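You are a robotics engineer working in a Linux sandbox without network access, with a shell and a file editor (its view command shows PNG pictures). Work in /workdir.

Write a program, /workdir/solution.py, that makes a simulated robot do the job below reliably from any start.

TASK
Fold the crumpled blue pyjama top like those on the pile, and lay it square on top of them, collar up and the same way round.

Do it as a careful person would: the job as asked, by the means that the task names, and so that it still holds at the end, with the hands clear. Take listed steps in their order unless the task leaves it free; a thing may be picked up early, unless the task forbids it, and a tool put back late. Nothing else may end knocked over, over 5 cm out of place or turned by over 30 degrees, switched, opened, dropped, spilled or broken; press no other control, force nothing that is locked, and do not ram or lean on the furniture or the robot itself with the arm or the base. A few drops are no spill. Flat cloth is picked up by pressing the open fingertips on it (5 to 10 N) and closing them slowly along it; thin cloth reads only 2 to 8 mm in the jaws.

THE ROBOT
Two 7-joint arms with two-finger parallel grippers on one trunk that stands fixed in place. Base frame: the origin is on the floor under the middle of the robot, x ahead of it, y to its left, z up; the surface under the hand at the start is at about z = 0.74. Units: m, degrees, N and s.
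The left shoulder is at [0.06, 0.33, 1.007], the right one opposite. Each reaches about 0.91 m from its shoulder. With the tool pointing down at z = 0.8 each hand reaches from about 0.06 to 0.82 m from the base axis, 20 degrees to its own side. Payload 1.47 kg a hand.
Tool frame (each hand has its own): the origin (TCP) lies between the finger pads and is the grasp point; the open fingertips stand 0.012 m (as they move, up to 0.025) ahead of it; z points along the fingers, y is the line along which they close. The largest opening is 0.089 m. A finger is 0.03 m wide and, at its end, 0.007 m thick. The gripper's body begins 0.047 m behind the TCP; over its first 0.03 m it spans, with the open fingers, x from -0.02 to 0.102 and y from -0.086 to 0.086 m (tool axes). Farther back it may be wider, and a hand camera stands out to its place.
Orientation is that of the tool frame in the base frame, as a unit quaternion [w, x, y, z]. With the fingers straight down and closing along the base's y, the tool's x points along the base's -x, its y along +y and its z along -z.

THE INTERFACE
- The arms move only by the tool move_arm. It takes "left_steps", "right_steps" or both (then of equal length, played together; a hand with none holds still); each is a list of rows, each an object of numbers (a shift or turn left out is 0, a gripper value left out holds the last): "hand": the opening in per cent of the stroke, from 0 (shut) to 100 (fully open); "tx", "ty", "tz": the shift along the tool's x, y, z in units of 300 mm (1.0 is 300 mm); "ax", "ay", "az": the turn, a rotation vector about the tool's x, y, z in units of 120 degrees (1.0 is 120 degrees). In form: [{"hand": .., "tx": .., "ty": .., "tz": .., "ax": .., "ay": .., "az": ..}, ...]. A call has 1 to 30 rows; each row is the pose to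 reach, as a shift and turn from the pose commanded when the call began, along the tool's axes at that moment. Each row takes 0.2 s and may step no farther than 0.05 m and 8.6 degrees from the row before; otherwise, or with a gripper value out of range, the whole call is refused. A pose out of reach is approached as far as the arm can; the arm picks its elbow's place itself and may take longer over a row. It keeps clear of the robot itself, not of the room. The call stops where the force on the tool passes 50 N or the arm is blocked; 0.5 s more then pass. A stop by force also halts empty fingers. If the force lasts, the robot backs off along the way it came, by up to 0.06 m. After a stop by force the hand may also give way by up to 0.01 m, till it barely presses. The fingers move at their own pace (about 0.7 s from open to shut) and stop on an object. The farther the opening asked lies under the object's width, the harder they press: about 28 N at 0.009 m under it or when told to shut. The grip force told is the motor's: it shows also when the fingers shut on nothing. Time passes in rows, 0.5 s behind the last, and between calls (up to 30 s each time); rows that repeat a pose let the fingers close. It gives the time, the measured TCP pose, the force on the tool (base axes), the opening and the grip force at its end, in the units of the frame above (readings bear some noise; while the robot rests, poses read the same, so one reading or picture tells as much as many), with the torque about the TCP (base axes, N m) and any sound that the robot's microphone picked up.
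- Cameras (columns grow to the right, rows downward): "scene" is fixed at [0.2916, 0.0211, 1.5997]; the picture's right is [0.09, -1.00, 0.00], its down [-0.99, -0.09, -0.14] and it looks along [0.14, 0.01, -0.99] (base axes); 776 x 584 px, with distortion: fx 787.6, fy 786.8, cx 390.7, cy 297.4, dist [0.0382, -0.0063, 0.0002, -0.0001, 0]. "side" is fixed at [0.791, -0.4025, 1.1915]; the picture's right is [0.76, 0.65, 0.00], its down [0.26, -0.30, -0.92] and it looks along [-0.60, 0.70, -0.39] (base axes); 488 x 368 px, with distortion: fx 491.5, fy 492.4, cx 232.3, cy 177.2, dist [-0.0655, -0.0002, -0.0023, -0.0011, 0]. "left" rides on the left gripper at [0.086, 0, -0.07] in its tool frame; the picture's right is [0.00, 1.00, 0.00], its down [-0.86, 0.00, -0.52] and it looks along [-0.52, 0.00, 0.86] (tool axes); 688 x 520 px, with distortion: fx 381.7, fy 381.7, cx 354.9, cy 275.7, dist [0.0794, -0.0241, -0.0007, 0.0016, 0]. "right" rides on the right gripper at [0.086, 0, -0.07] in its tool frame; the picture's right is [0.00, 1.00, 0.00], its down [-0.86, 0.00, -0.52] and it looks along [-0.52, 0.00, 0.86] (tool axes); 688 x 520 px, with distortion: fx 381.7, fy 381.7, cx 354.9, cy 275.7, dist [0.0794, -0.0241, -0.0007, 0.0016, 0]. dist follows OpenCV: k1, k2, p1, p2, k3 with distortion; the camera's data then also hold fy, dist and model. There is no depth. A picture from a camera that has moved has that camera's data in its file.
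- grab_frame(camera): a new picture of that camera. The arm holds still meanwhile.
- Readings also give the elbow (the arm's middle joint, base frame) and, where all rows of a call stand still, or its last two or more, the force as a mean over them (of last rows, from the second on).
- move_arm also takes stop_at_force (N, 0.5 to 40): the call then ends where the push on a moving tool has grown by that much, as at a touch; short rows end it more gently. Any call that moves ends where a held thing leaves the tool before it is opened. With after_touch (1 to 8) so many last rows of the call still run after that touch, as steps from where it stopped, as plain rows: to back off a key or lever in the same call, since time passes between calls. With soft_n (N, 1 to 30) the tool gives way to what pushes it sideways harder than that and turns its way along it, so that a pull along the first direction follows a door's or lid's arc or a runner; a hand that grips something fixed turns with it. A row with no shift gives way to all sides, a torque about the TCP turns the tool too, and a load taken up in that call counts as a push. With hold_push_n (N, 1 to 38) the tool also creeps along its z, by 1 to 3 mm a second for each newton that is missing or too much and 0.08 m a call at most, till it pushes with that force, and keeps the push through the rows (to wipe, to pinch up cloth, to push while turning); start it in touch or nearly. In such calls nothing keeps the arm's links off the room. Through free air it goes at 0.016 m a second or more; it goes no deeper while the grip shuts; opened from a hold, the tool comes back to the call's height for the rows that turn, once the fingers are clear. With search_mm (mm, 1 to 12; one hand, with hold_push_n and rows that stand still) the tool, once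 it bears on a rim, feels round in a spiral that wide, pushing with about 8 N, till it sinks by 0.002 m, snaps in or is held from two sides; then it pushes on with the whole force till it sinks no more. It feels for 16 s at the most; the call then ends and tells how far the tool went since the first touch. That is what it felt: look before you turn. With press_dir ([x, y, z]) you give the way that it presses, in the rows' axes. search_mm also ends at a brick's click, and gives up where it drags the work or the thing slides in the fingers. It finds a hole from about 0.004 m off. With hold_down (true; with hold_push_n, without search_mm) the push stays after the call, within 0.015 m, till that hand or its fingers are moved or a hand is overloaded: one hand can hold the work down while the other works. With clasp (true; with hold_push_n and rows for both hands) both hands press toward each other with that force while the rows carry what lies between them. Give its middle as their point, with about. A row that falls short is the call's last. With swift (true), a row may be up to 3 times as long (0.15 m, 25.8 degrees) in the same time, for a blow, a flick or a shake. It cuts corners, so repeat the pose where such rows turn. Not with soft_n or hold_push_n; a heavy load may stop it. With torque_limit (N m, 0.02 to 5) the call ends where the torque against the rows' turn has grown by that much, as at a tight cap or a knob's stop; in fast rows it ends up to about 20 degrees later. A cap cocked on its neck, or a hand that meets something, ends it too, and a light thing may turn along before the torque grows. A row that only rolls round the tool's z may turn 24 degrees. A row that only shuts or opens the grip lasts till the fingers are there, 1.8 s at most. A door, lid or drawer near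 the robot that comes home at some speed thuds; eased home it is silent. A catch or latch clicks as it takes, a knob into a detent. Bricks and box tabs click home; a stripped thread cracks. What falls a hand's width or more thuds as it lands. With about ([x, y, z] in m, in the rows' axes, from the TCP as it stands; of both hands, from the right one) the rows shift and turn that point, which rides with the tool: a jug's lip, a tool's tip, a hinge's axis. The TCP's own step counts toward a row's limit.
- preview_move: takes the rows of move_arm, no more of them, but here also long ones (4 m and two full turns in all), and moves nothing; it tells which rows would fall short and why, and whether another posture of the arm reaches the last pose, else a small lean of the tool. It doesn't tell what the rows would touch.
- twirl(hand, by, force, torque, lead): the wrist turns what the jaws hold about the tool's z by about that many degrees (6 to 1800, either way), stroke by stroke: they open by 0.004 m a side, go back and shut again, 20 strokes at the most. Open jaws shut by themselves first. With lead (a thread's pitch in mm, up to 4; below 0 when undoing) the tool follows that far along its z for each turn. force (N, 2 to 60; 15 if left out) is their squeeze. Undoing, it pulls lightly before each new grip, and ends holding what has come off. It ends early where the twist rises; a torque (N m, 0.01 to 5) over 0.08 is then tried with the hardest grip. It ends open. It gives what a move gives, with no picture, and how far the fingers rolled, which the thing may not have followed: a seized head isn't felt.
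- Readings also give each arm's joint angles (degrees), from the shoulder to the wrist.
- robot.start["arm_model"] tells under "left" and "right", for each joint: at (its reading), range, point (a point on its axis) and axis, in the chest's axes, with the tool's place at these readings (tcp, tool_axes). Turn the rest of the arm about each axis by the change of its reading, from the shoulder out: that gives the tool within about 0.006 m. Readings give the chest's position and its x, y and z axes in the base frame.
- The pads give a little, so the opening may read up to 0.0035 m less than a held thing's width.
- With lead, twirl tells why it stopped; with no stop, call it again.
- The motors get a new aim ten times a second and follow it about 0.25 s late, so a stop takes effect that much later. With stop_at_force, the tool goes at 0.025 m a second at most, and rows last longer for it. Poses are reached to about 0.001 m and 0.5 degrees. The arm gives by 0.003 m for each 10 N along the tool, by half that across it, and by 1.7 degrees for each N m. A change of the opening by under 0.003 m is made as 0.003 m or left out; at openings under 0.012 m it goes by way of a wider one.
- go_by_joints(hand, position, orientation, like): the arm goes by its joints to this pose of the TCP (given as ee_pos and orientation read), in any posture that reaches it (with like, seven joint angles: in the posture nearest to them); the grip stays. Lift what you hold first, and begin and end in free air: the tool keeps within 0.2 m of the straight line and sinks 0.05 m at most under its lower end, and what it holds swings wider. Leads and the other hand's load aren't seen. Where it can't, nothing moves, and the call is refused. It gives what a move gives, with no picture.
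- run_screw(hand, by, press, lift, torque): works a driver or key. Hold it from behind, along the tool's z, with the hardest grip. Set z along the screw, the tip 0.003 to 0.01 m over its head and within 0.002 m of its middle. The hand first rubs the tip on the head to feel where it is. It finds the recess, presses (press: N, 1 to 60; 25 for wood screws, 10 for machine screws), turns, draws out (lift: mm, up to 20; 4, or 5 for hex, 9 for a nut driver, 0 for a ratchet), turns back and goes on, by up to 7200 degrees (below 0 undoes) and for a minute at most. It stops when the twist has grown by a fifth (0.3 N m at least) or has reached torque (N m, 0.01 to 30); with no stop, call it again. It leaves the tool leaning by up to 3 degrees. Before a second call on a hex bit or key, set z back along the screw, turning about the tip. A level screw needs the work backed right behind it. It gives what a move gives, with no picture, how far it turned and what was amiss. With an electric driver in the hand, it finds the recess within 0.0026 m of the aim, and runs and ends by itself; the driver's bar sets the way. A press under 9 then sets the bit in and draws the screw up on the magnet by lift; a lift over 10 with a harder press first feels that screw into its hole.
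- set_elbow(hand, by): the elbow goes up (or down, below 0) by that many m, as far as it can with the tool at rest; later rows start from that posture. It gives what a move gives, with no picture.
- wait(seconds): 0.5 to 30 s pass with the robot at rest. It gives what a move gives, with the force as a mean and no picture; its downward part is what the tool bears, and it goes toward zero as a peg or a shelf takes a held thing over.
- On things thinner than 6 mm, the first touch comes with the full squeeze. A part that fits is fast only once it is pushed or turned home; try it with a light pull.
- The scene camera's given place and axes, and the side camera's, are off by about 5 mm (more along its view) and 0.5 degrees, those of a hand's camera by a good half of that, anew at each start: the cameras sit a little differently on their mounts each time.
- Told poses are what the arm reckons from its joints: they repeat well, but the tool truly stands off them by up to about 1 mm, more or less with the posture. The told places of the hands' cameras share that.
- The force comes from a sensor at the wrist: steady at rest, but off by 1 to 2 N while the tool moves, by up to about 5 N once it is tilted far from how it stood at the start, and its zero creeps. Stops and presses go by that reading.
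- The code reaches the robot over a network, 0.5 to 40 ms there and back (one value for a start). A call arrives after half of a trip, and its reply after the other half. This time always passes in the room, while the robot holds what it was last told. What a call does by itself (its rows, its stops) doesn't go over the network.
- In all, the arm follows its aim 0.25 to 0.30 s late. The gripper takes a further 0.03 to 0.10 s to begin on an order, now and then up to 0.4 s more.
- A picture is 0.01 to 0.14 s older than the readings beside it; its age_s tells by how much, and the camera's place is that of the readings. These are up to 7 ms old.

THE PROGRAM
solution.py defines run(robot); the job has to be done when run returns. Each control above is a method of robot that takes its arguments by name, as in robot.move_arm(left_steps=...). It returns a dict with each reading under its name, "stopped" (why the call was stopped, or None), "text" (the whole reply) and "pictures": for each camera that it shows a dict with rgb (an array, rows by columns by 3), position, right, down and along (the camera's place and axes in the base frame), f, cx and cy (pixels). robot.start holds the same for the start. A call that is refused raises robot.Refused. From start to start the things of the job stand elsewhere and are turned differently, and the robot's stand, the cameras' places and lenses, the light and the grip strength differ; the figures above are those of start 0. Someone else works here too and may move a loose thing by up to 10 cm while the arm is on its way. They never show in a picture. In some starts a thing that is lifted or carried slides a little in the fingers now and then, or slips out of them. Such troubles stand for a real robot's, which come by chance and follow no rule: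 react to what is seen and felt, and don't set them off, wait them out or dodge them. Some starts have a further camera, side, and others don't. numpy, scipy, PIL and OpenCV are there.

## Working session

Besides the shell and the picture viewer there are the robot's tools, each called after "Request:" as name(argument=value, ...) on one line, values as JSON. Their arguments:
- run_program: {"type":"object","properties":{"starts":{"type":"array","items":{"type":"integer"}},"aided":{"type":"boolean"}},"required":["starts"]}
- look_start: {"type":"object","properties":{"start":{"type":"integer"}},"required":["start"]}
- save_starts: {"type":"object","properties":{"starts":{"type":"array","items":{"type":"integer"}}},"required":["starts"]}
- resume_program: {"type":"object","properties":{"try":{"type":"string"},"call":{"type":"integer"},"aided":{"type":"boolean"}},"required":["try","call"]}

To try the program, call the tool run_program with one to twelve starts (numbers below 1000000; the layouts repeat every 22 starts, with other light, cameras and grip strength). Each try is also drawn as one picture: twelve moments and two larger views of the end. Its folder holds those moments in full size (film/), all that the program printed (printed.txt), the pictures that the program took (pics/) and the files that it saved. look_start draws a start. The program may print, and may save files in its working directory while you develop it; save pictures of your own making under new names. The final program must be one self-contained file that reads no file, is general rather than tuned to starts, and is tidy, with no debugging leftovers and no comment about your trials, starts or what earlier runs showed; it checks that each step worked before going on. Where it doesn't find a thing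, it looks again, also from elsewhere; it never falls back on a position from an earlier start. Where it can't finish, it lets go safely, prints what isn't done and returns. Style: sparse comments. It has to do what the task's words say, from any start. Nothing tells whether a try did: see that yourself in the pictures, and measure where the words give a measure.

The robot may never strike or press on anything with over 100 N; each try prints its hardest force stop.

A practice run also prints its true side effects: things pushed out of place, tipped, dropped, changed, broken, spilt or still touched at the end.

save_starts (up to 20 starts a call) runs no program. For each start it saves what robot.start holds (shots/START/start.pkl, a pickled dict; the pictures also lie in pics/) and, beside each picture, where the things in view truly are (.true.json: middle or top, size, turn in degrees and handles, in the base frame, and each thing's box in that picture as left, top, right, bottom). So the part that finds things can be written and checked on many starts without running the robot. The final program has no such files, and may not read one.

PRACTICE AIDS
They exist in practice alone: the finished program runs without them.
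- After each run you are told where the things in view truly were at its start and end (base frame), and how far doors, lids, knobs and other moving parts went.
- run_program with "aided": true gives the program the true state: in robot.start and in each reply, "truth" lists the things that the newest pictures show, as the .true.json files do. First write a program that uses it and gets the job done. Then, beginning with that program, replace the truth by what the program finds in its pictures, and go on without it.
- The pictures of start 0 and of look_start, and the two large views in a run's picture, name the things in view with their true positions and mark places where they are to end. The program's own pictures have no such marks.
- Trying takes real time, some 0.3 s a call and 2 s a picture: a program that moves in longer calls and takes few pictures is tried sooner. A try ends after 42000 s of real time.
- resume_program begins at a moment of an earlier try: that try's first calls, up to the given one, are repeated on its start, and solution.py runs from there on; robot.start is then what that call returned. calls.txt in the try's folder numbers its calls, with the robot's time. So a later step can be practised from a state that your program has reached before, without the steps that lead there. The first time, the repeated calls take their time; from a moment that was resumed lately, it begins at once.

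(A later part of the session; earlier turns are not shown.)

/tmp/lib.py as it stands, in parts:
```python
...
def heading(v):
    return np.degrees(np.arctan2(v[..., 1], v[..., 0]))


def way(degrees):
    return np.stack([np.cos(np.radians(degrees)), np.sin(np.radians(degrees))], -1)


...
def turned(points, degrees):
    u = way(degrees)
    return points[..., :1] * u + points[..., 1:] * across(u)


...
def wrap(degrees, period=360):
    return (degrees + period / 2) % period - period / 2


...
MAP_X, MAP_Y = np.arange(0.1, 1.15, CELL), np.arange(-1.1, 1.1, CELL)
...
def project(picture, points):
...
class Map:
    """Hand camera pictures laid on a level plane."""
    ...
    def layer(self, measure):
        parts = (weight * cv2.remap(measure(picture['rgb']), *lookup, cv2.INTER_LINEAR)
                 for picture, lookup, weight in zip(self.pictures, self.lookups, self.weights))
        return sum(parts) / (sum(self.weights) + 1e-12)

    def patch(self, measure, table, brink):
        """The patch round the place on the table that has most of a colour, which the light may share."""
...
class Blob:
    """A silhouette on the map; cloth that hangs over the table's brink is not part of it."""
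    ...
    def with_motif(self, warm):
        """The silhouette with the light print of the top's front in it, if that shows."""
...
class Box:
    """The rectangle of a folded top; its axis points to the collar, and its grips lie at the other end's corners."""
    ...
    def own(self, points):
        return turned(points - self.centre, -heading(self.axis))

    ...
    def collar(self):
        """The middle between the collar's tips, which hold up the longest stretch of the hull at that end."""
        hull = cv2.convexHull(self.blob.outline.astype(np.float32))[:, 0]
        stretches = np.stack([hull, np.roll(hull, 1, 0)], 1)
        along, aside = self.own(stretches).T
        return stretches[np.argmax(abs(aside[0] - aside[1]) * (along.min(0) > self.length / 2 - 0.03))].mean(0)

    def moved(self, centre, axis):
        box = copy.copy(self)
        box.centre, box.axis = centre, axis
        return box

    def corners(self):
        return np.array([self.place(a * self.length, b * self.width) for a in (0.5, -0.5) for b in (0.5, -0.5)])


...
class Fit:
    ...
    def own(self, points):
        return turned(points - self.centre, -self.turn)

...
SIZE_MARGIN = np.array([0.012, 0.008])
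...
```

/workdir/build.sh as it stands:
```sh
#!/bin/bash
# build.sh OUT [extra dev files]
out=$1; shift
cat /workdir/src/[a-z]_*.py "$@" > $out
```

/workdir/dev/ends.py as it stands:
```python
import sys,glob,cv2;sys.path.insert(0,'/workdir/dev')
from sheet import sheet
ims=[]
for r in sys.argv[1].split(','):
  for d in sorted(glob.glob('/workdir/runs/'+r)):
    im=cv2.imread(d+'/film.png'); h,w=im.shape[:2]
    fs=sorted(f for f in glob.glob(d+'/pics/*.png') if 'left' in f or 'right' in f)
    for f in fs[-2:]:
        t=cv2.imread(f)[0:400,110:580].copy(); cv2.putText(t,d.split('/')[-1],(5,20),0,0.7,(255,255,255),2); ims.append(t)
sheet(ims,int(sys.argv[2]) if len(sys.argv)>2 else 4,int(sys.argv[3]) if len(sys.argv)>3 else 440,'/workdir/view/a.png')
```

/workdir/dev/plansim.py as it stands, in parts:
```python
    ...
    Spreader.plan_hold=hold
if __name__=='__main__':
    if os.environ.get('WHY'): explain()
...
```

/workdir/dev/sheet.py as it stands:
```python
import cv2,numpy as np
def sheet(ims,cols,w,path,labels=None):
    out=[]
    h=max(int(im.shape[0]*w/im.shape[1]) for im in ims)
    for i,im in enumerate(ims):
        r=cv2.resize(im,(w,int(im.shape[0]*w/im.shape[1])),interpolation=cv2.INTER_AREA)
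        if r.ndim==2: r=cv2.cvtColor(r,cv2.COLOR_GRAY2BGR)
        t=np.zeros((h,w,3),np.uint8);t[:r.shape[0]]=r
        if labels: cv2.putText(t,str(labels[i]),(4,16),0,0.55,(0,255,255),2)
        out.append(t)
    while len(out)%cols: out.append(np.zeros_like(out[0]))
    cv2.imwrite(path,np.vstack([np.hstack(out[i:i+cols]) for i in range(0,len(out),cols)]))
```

View /workdir/view/a.png

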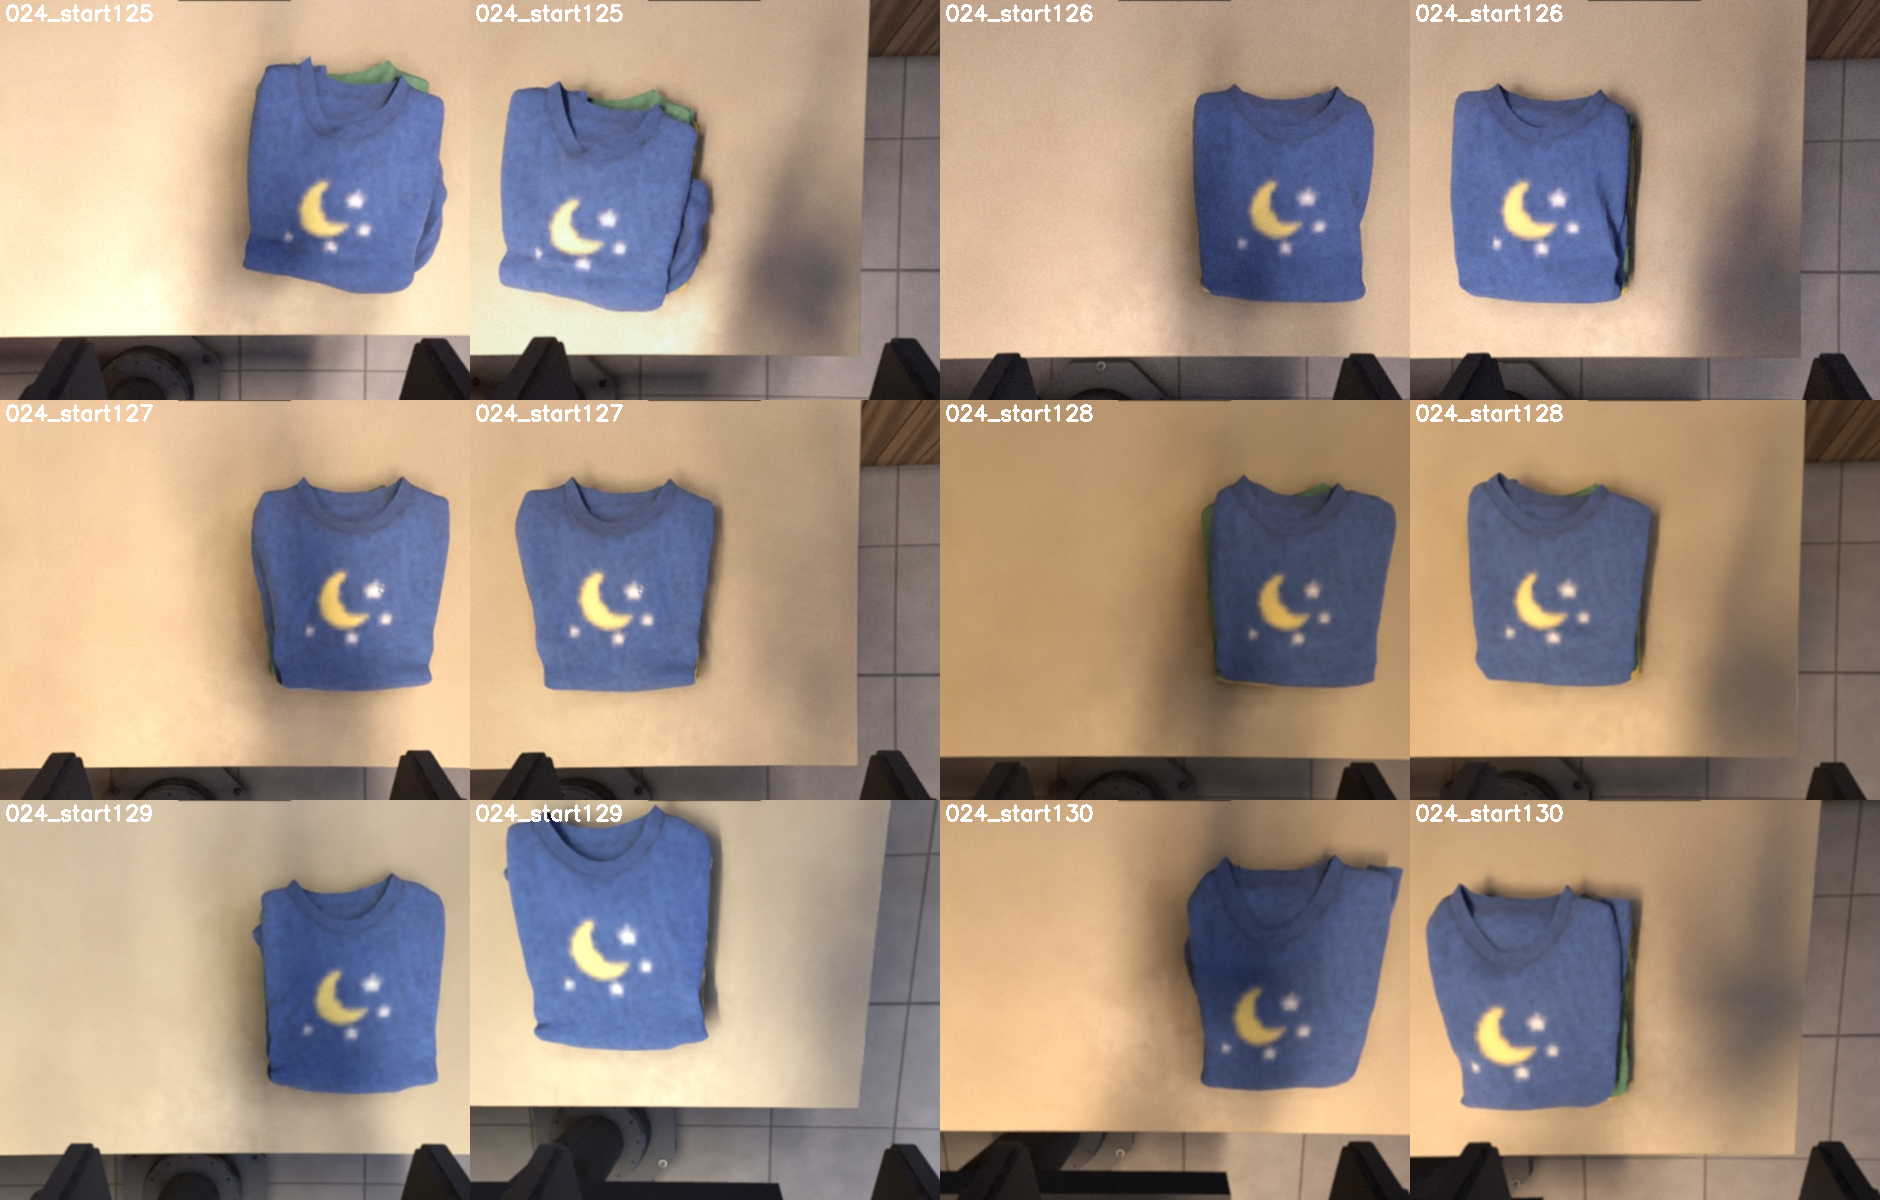

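```bash
cd /workdir && python dev/ends.py 024_start131,024_start132,024_start133,024_start134,024_start135,024_start136 4 470
```

```text
(no output)
```

View /workdir/view/a.png

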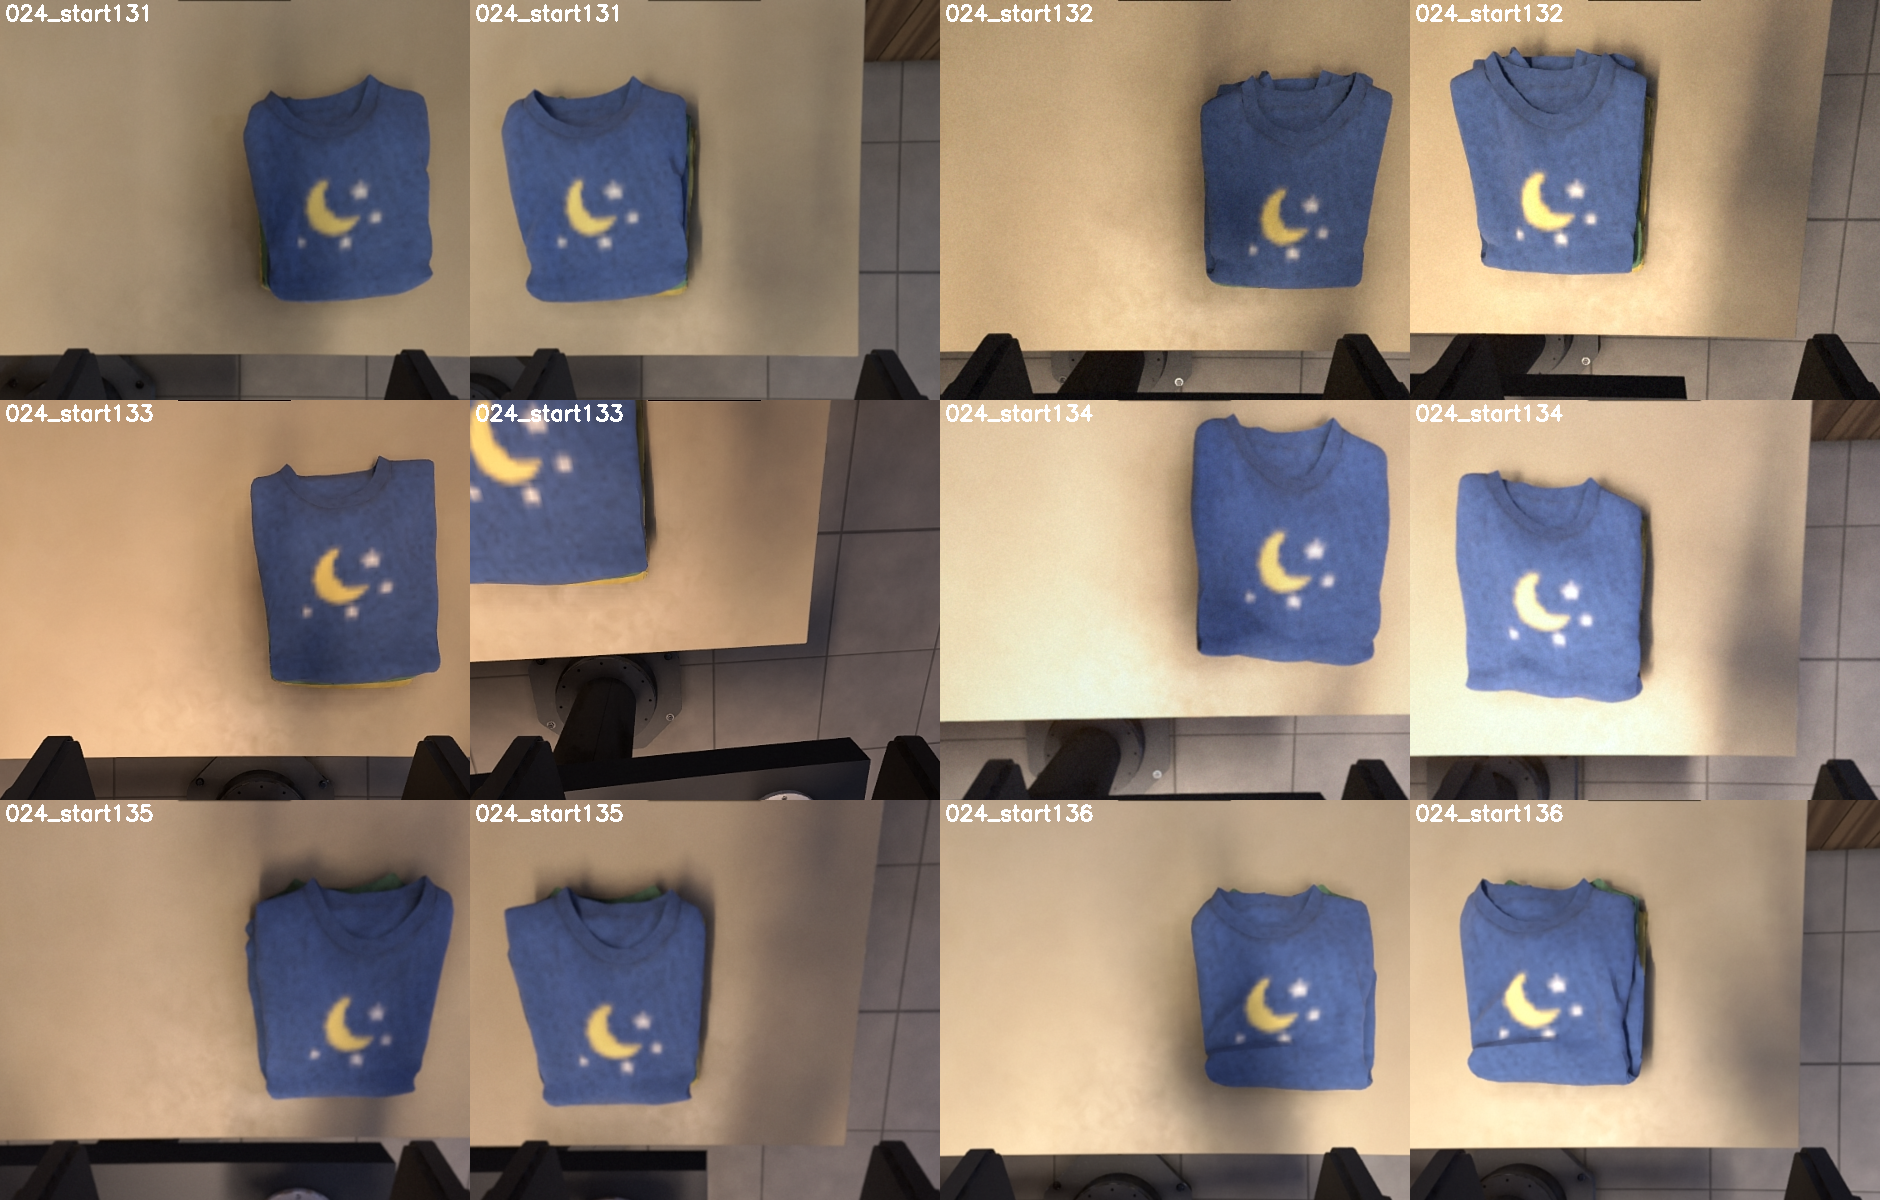

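```bash
cd /workdir && cat dev/placed.py dev/data.py | head -80; ls runs/024_start125 runs/024_start125/pics | head -70; tail -n 45 runs/024_start125/calls.txt | cut -c1-220
```

```text
"""placed.py OUT run[,run]: for each placement on the pile: map before, map after, the two close views, side/scene"""
import sys,glob,re,cv2,os,numpy as np
sys.path.insert(0,'/workdir/dev')
from sheet import sheet
ims,labs=[],[]
def crop(f,h):
    im=cv2.imread(f); m=(im[...,0].astype(int)-im[...,2]>15)&(im[...,0].astype(int)-im[...,1]>8); m=cv2.erode(np.uint8(m),np.ones((7,7)))>0
    c=np.median(np.argwhere(m),0).astype(int) if m.any() else np.array(im.shape[:2])//2
    im=cv2.copyMakeBorder(im,h,h,h,h,0)[c[0]:c[0]+2*h,c[1]:c[1]+2*h]
    return cv2.resize(im,(320,320),interpolation=cv2.INTER_CUBIC)
for r in sys.argv[2].split(','):
    d='/workdir/runs/'+r; fs=sorted(glob.glob(d+'/m*_*.png'),key=lambda f:int(re.findall(r'/m(\d+)_',f)[0])); n=0; blues=[]; call=0; held=0
    pics=sorted(glob.glob(d+'/pics/*.png'))
    for line in open(d+'/log.txt'):
        if line.startswith(('FOUND','SURVEY','ACT')):
            if 'blue' in fs[n]: blues.append(fs[n])
            n+=1
        if line.startswith('PICS placed'): call=int(line.split()[-1])
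        if 'place fault' in line:
            num=lambda f:int(os.path.basename(f)[:3])
            hand=[f for f in pics if num(f)<=call and f.endswith(('left.png','right.png'))][-2:]
            fixed=[f for f in pics if call-2<=num(f)<=call and f.endswith(('scene.png','side.png'))]
            row=[(crop(blues[-2],85),'before'),(crop(blues[-1],85),' '.join(line.split()[2:3]+re.findall(r'out (\[.*?\])',line)))]+[(crop(f,150),os.path.basename(f)) for f in hand]+[(crop(f,130),os.path.basename(f)) for f in fixed[-1:]]
            for im,t in row: ims.append(im); labs.append(r.split('t')[-1]+' '+t)
sheet(ims,5,300,sys.argv[1],labs)
import re, glob, ast, numpy as np
def states(run):
    """(dir, n, mask, truth, edge) for each look at the blue top."""
    out = []
    for d in sorted(glob.glob(f'/workdir/runs/{run}')):
        lines = open(d + '/log.txt').read().split('\n')
        n, edge = 0, None
        for i, l in enumerate(lines):
            if l.startswith(('FOUND', 'ACT', 'SURVEY')):
                n += 1
            if l.startswith('SURVEY'):
                edge = float(l.split()[2])
            if l.startswith('FOUND blue') and edge:
                t = ast.literal_eval(lines[i + 1][9:]) if lines[i + 1].startswith('   truth') else None
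                out.append((d, n, np.load(f'{d}/m{n:02d}.npz')['mask'], t, edge))
    return out
runs/024_start125:
calls.txt
film
film.png
pics
printed.txt
solution.py

runs/024_start125/pics:
000_left.json
000_left.png
000_right.json
000_right.png
000_scene.json
000_scene.png
000_side.json
000_side.png
005_left.json
005_left.png
006_right.json
006_right.png
008_left.json
008_left.png
009_right.json
009_right.png
013_left.json
013_left.png
014_right.json
014_right.png
024_right.json
024_right.png
026_right.json
026_right.png
034_left.json
034_left.png
035_right.json
035_right.png
051_left.json
051_left.png
052_right.json
052_right.png
071_left.json
071_left.png
072_right.json
072_right.png
088_left.json
088_left.png
089_right.json
089_right.png
103_left.json
103_left.png
104_right.json
104_right.png
116_left.json
116_left.png
117_right.json
117_right.png
130_left.json
130_left.png
131_right.json
131_right.png
146_left.json
146_left.png
147_right.json
147_right.png
150_right.json
150_right.png
153_right.json
153_right.png
163_right.json
137 266.5 s move_arm
138 268.5 s go_by_joints
139 269.5 s move_arm
140 270.7 s move_arm
141 271.5 s move_arm
142 272.2 s move_arm
143 273.0 s move_arm
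144 274.6 s move_arm
145 279.3 s move_arm
146 282.2 s move_arm
147 284.3 s move_arm
148 287.9 s move_arm
149 292.1 s move_arm
150 292.1 s grab_frame
151 294.5 s move_arm
152 294.5 s grab_frame
153 297.2 s go_by_joints
154 301.6 s move_arm
155 303.6 s go_by_joints
156 305.3 s move_arm
157 306.5 s move_arm
158 307.2 s move_arm
159 308.0 s move_arm
160 308.8 s move_arm
161 309.5 s move_arm
162 310.3 s move_arm
163 311.9 s move_arm
164 316.2 s move_arm
165 319.2 s move_arm
166 321.2 s move_arm
167 324.8 s move_arm
168 328.6 s move_arm
169 328.6 s grab_frame
170 331.0 s move_arm
171 331.0 s grab_frame
172 333.1 s move_arm
173 337.2 s move_arm
174 338.5 s move_arm
175 341.7 s move_arm
176 343.5 s move_arm
177 344.3 s move_arm
178 347.6 s move_arm
179 347.6 s grab_frame
180 349.2 s move_arm
181 349.3 s grab_frame
```

View /workdir/runs/024_start125/film.png

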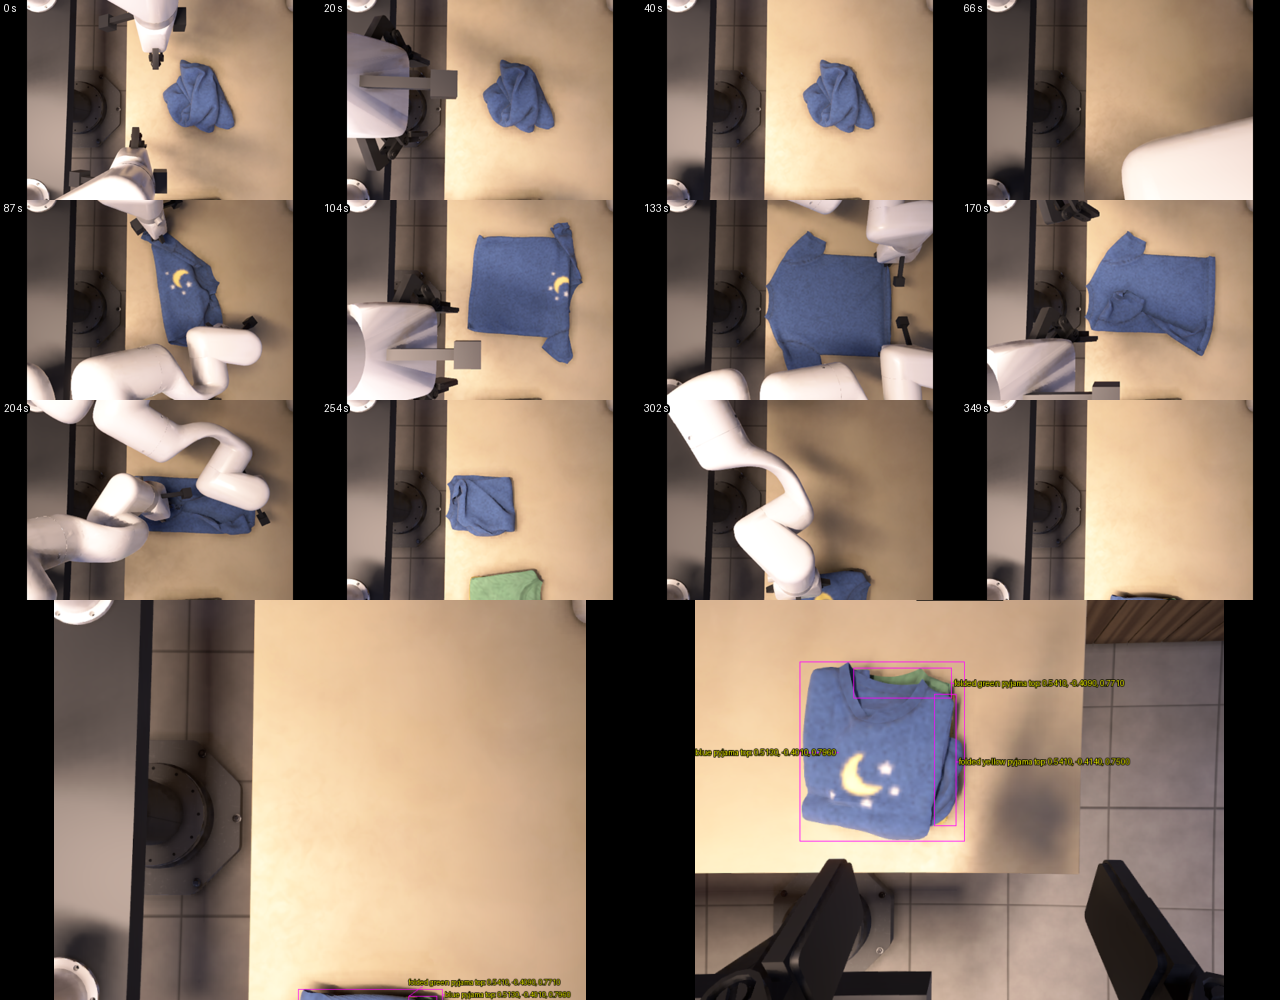

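```bash
cd /workdir && ls runs/024_start125/pics/*.png | tail -n 12; cat runs/024_start125/pics/150_right.json; cat dev/show.py; cat > dev/last.py <<'E'
"""last.py RUN n [skip] [cols] [w]: the last n hand pictures"""
import sys,glob,cv2,os;sys.path.insert(0,'/workdir/dev')
from sheet import sheet
d='/workdir/runs/'+sys.argv[1]; n=int(sys.argv[2]); skip=int(sys.argv[3]) if len(sys.argv)>3 else 0
fs=sorted(f for f in glob.glob(d+'/pics/*.png') if 'left' in f or 'right' in f); fs=fs[max(0,len(fs)-n-skip):len(fs)-skip]
ims=[]
for f in fs:
    t=cv2.imread(f)[0:420,90:600].copy(); cv2.putText(t,os.path.basename(f),(5,20),0,0.7,(255,255,255),2); ims.append(t)
sheet(ims,int(sys.argv[4]) if len(sys.argv)>4 else 4,int(sys.argv[5]) if len(sys.argv)>5 else 460,'/workdir/view/a.png')
E
python dev/last.py 024_start125 12
```

```text
runs/024_start125/pics/146_left.png
runs/024_start125/pics/147_right.png
runs/024_start125/pics/150_right.png
runs/024_start125/pics/153_right.png
runs/024_start125/pics/163_right.png
runs/024_start125/pics/165_right.png
runs/024_start125/pics/181_right.png
runs/024_start125/pics/183_right.png
runs/024_start125/pics/202_right.png
runs/024_start125/pics/204_right.png
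runs/024_start125/pics/213_right.png
runs/024_start125/pics/215_right.png
{"position": [0.4651, -0.3077, 1.2007], "right": [-0.0001, -1.0, 0.0028], "down": [-0.998, 0.0003, 0.0637], "along": [-0.0637, -0.0028, -0.998], "f": 381.7, "cx": 354.9, "cy": 275.7, "fy": 381.7, "dist": [0.0794, -0.0241, -0.0007, 0.0016, 0], "model": "radial", "age_s": 0.038}import sys,glob
sys.path.insert(0,'/workdir/dev')
from tools import *
# show.py run cams cols width [from to]
run,cams,cols,w=sys.argv[1],sys.argv[2].split(','),int(sys.argv[3]),int(sys.argv[4])
fs=[f for r in run.split(',') for f in sorted(glob.glob(f'/workdir/runs/{r}/pics/*.png')) if f[:-4].split('_')[-1] in cams]
if len(sys.argv)>5:
    fs=[f for f in fs if int(sys.argv[5])<=int(os.path.basename(f)[:3])<=int(sys.argv[6])]
sheet([cv2.imread(f) for f in fs],cols,w,'/workdir/view/a.png',[f.split('/')[-3][4:]+' '+f.split('/')[-1][:-4] for f in fs])
print(len(fs))
```

View /workdir/view/a.png

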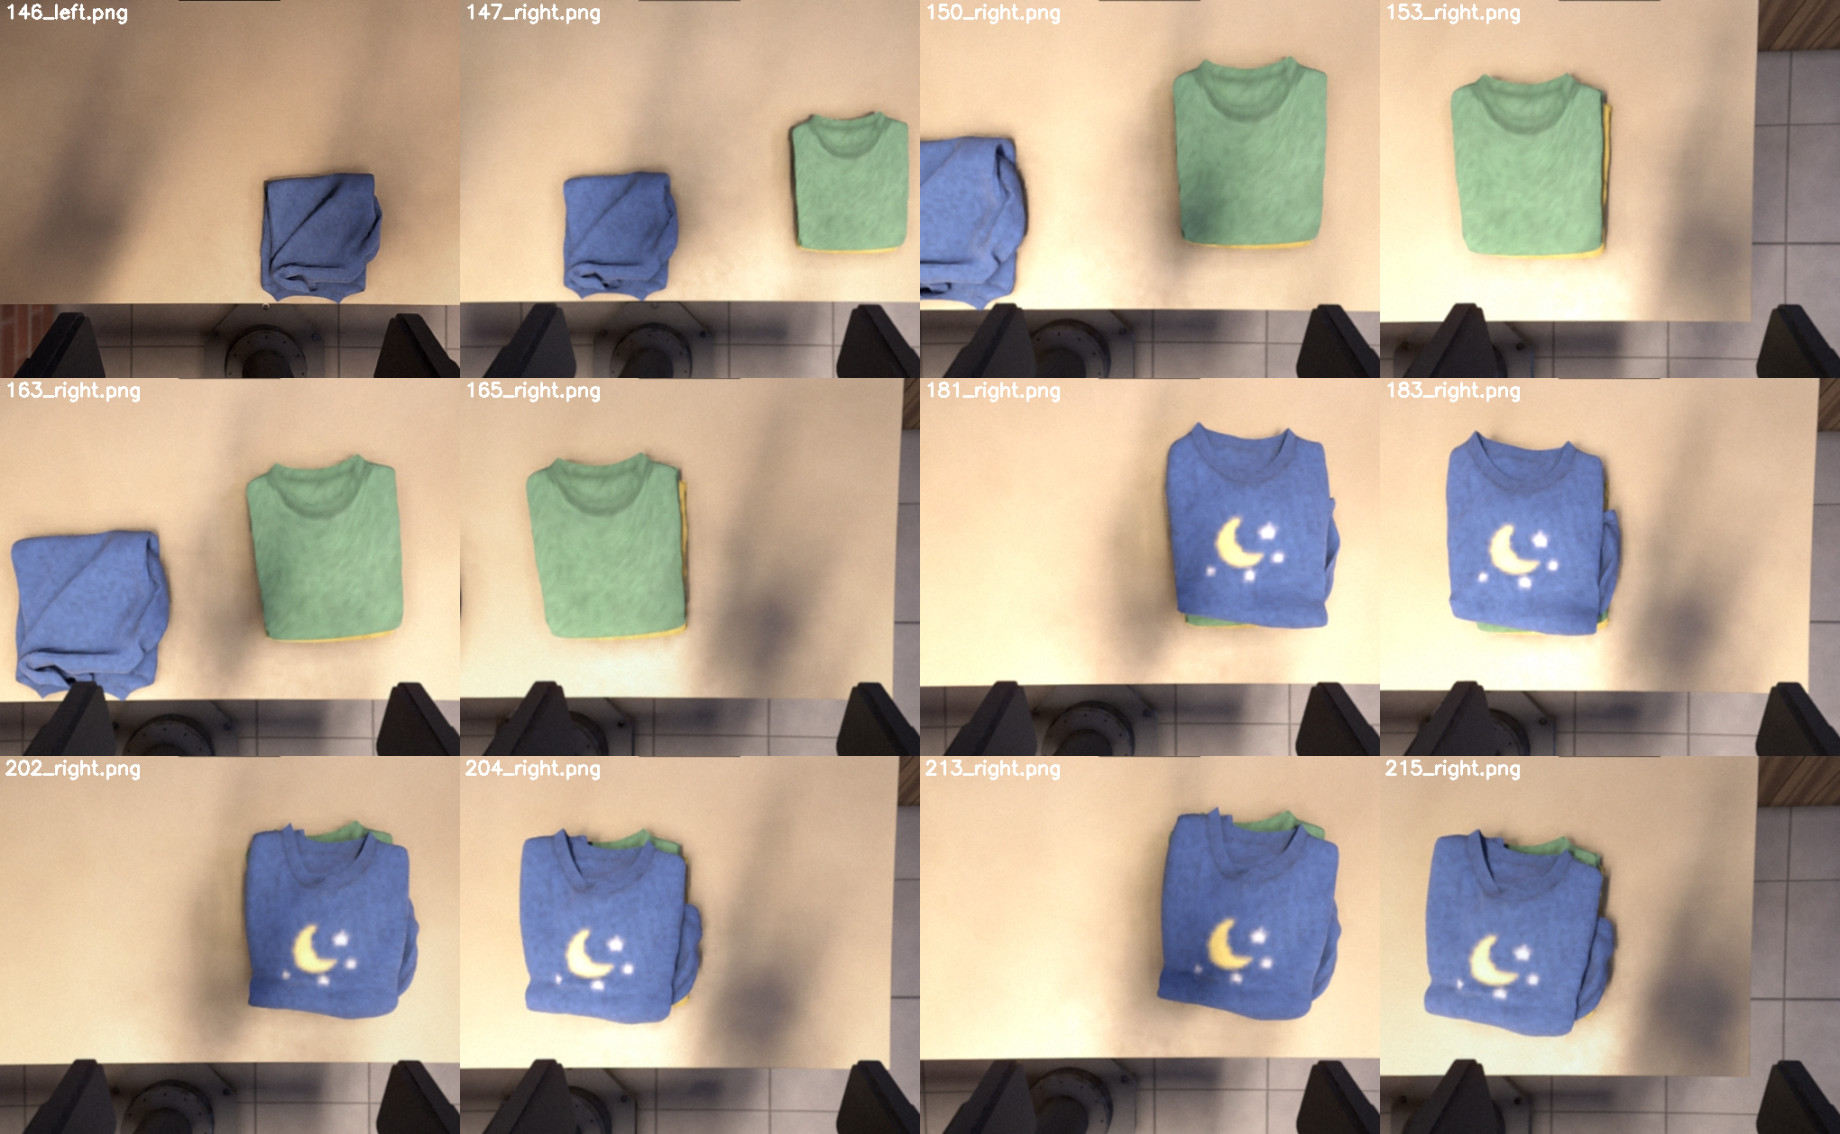

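```bash
cd /workdir && cat > dev/measure.py <<'E'
"""measure.py RUN 'start:gx0,gy0,t0,gx1,gy1,t1' ...: the end against the pile (true displacement applied)"""
import sys,glob,json,cv2,os,numpy as np
sys.path.insert(0,'/tmp'); sys.path.insert(0,'/workdir/dev')
from lib import *
from sheet import sheet
def load(f):
    p={k:(np.array(v) if isinstance(v,list) else v) for k,v in json.load(open(f[:-4]+'.json')).items()}
    p['rgb']=cv2.imread(f)[...,::-1].copy(); p['name']=os.path.basename(f); return p
def hand(d): return [load(f) for f in sorted(glob.glob(d+'/pics/*.png')) if 'left' in f or 'right' in f]
ALL=np.ones((len(MAP_X),len(MAP_Y)),bool)
if __name__=='__main__':
  ims=[];labs=[]
  for a in sys.argv[2:]:
    s,t=a.split(':'); x0,y0,t0,x1,y1,t1=map(float,t.split(','))
    P=hand(f'/workdir/runs/{sys.argv[1]}_start{s}'); close=[p for p in P[2:] if p['position'][2]<1.26]
    g=Blob(Map(close[:2],0.782).patch(greenness,ALL,0.1),0.1); pile=Box(g,way(0.))
    pile=pile.moved(pile.centre+[x1-x0,y1-y0],turned(pile.axis,t1-t0))
    v=Map(close[-2:],0.796); b=Blob(v.patch(blueness,ALL,0.1),0.1); b=b.with_motif(np.where(v.seen,v.layer(print_warmth),-1)); top=Box(b,pile.axis)
    half=(np.array([pile.length,pile.width])+SIZE_MARGIN)/2; o=pile.own(b.outline); c=pile.own(top.corners())
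    sides=[c[:2,0].mean()-half[0],-c[2:,0].mean()-half[0],c[[0,2],1].mean()-half[1],-c[[1,3],1].mean()-half[1]]
    print(s,f'pile {2*half[0]:.3f}x{2*half[1]:.3f} top {top.length:.3f}x{top.width:.3f} fill {top.fill:.2f} spill {top.spill:.3f} turn {wrap(heading(top.axis)-heading(pile.axis)):+.1f}',
      'edges(far,near,l,r)',np.round(sides,3),'out',np.round((abs(o)-half).max(0),3),'in',np.round((half-abs(c)).max(0),3),f'collar {top.own(top.collar())[1]:+.3f} {pile.own(top.collar())[1]:+.3f}')
    gx,gy=np.meshgrid(np.arange(.16,-.16,-.0007),np.arange(.16,-.16,-.0007),indexing='ij')
    pts=np.dstack([pile.centre+turned(np.dstack([gx,gy]),heading(pile.axis)),np.full(gx.shape,.796)])
    im=np.mean([cv2.remap(p['rgb'],*project(p,pts),1) for p in close[-2:]],0).astype(np.uint8)[...,::-1].copy()
    px=lambda q:np.int32(((.16-q)/.0007)[...,::-1])
    for m,col in ((0,(0,255,0)),(0.025,(0,0,255)),(-0.025,(0,0,255))): cv2.rectangle(im,tuple(px(half+m).tolist()),tuple(px(-half-m).tolist()),col,1)
    cv2.polylines(im,[px(c[[0,1,3,2]])],True,(255,255,255),1)
    ims.append(im); labs.append(s)
  sheet(ims,4,457,'/workdir/view/a.png',labs)
E
./build.sh /tmp/lib.py; python dev/measure.py 024 125:.551,-.415,-89,.541,-.409,-90 126:.601,-.365,-89,.588,-.358,-89 127:.551,-.315,-89,.568,-.316,-90 128:.551,-.315,-89,.557,-.314,-87 129:0,0,0,0,0,0 130:.451,-.515,-89,.438,-.506,-89 131:.551,-.615,-89,.539,-.607,-89 132:0,0,0,0,0,0 133:0,0,0,0,0,0 134:0,0,0,0,0,0 135:0,0,0,0,0,0 136:0,0,0,0,0,0
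```

```text
125 pile 0.223x0.183 top 0.225x0.200 fill 0.89 spill 0.008 turn +0.4 edges(far,near,l,r) [-0.008  0.009  0.008  0.008] out [0.015 0.017] in [ 0.008 -0.008] collar -0.008 -0.007
126 pile 0.222x0.184 top 0.220x0.177 fill 0.95 spill 0.003 turn -1.3 edges(far,near,l,r) [-0.002 -0.001 -0.003 -0.003] out [0.003 0.001] in [0.004 0.006] collar -0.006 -0.009
127 pile 0.222x0.183 top 0.222x0.191 fill 0.93 spill 0.009 turn -0.2 edges(far,near,l,r) [-0.005  0.005  0.002  0.007] out [0.006 0.016] in [ 0.005 -0.001] collar -0.004 -0.007
128 pile 0.221x0.182 top 0.212x0.177 fill 0.95 spill 0.005 turn -6.5 edges(far,near,l,r) [-0.008 -0.002 -0.009  0.003] out [0.003 0.016] in [0.018 0.021] collar +0.013 -0.005
129 pile 0.223x0.184 top 0.223x0.183 fill 0.95 spill 0.011 turn -2.6 edges(far,near,l,r) [-0.002  0.001 -0.003  0.002] out [0.003 0.01 ] in [0.006 0.008] collar +0.009 +0.002
130 pile 0.222x0.183 top 0.220x0.180 fill 0.94 spill 0.012 turn +0.9 edges(far,near,l,r) [ 0.001 -0.003  0.004 -0.007] out [-0.     0.012] in [0.004 0.009] collar +0.008 +0.016
131 pile 0.220x0.184 top 0.222x0.178 fill 0.94 spill 0.007 turn +3.6 edges(far,near,l,r) [ 0.003 -0.002 -0.003 -0.004] out [0.006 0.008] in [0.007 0.011] collar +0.010 +0.017
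132 pile 0.222x0.183 top 0.216x0.178 fill 0.97 spill 0.004 turn -3.1 edges(far,near,l,r) [ 0.002 -0.008 -0.002 -0.004] out [0.002 0.004] in [0.013 0.01 ] collar +0.000 -0.005
133 pile 0.224x0.181 top 0.229x0.180 fill 0.96 spill 0.006 turn +1.0 edges(far,near,l,r) [ 0.012 -0.007  0.    -0.001] out [0.012 0.006] in [0.009 0.003] collar +0.005 +0.007
134 pile 0.226x0.184 top 0.232x0.184 fill 0.95 spill 0.007 turn -0.2 edges(far,near,l,r) [ 0.002  0.005 -0.     0.001] out [0.012 0.003] in [-0.001  0.001] collar +0.005 +0.005
135 pile 0.223x0.182 top 0.223x0.193 fill 0.94 spill 0.007 turn +0.1 edges(far,near,l,r) [-0.009  0.009  0.008  0.003] out [0.009 0.013] in [ 0.009 -0.003] collar -0.015 -0.013
136 pile 0.224x0.183 top 0.218x0.187 fill 0.93 spill 0.006 turn +3.2 edges(far,near,l,r) [-0.009  0.002  0.002  0.002] out [0.005 0.008] in [0.014 0.004] collar +0.011 +0.017
```

View /workdir/view/a.png

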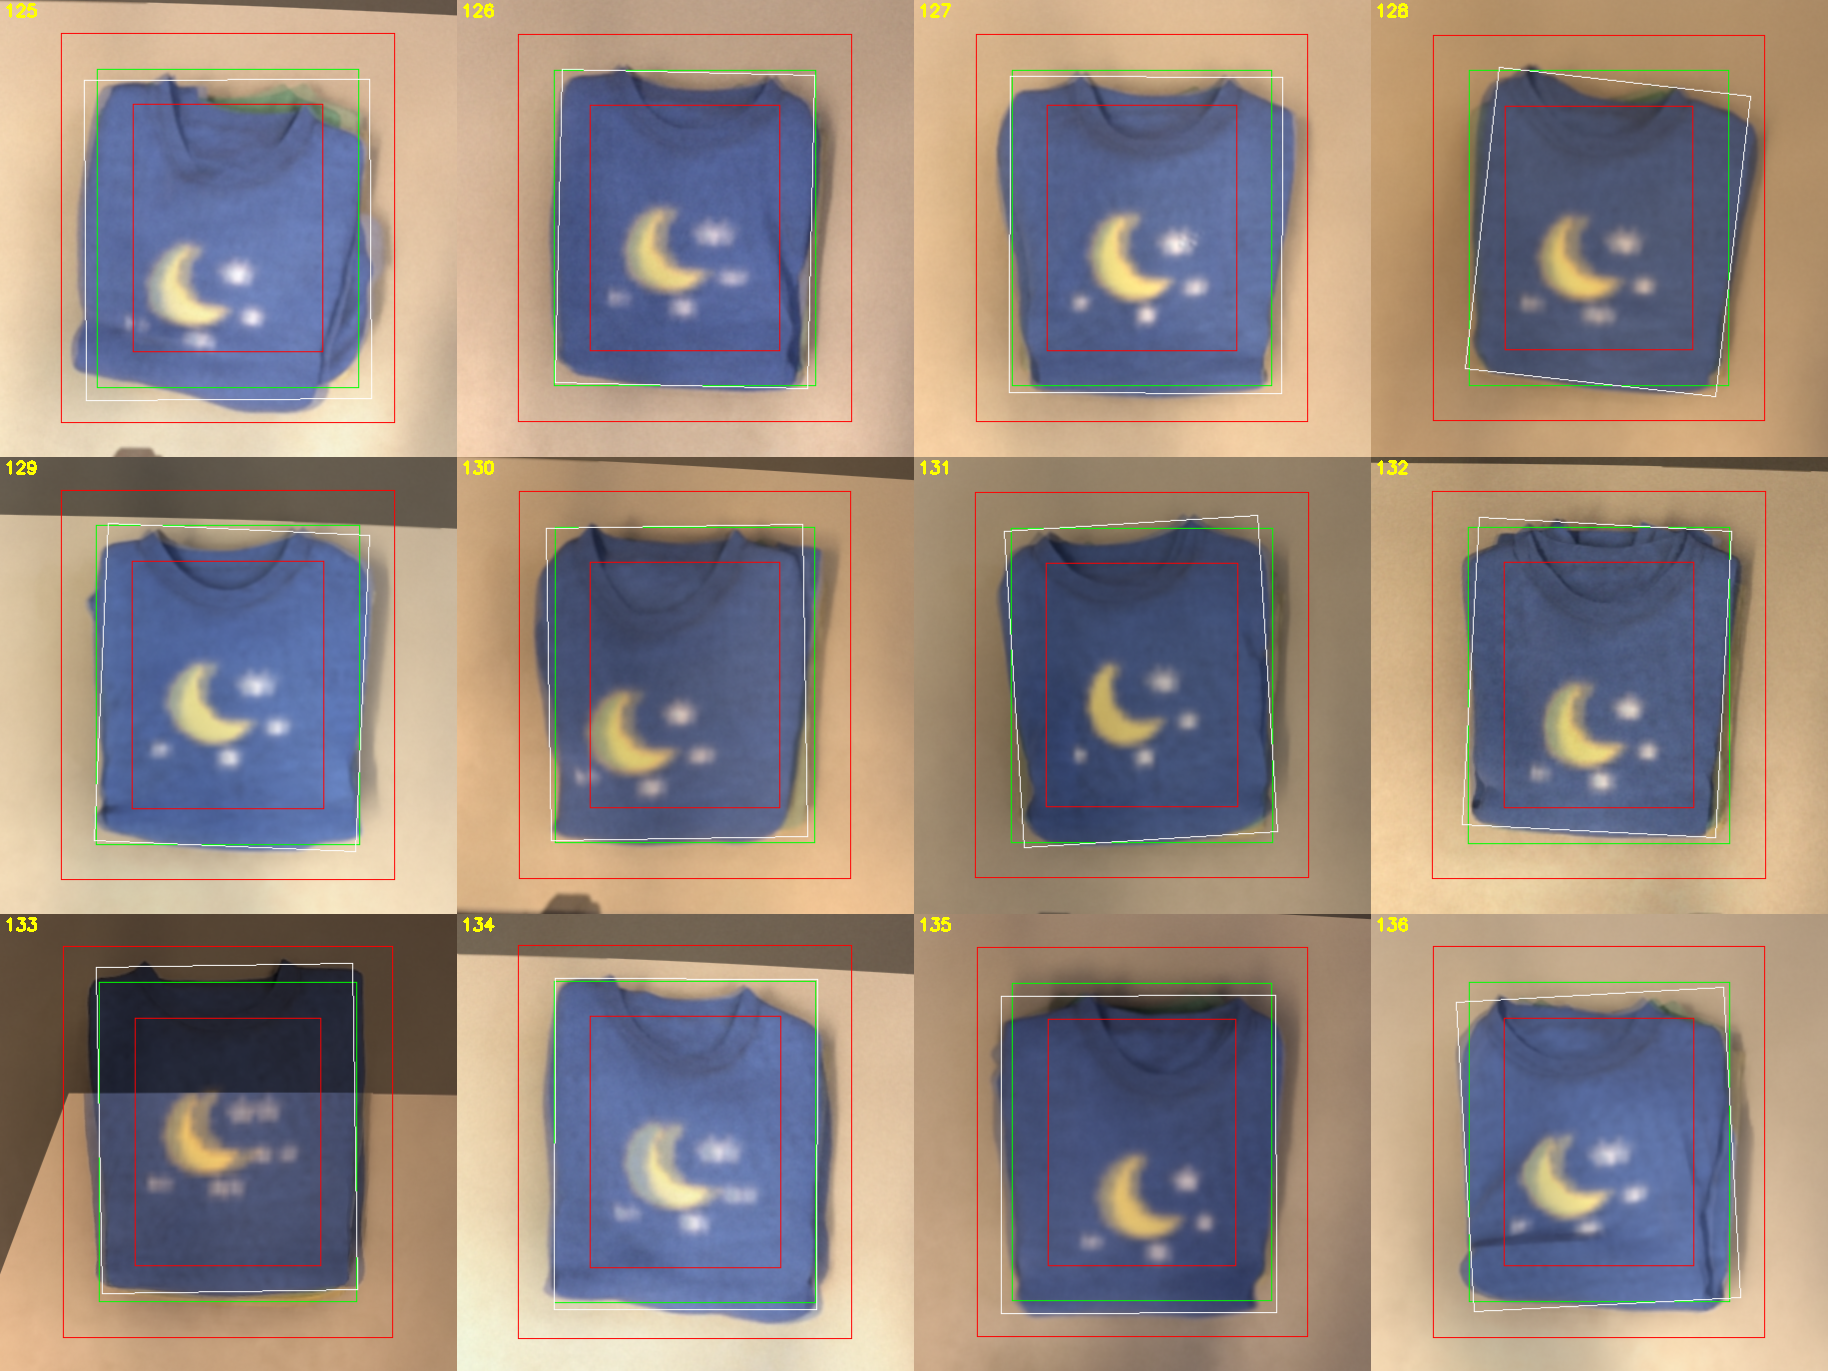

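```bash
cd /workdir && python dev/last.py 024_start134 56 0 8 240
```

```text
(no output)
```

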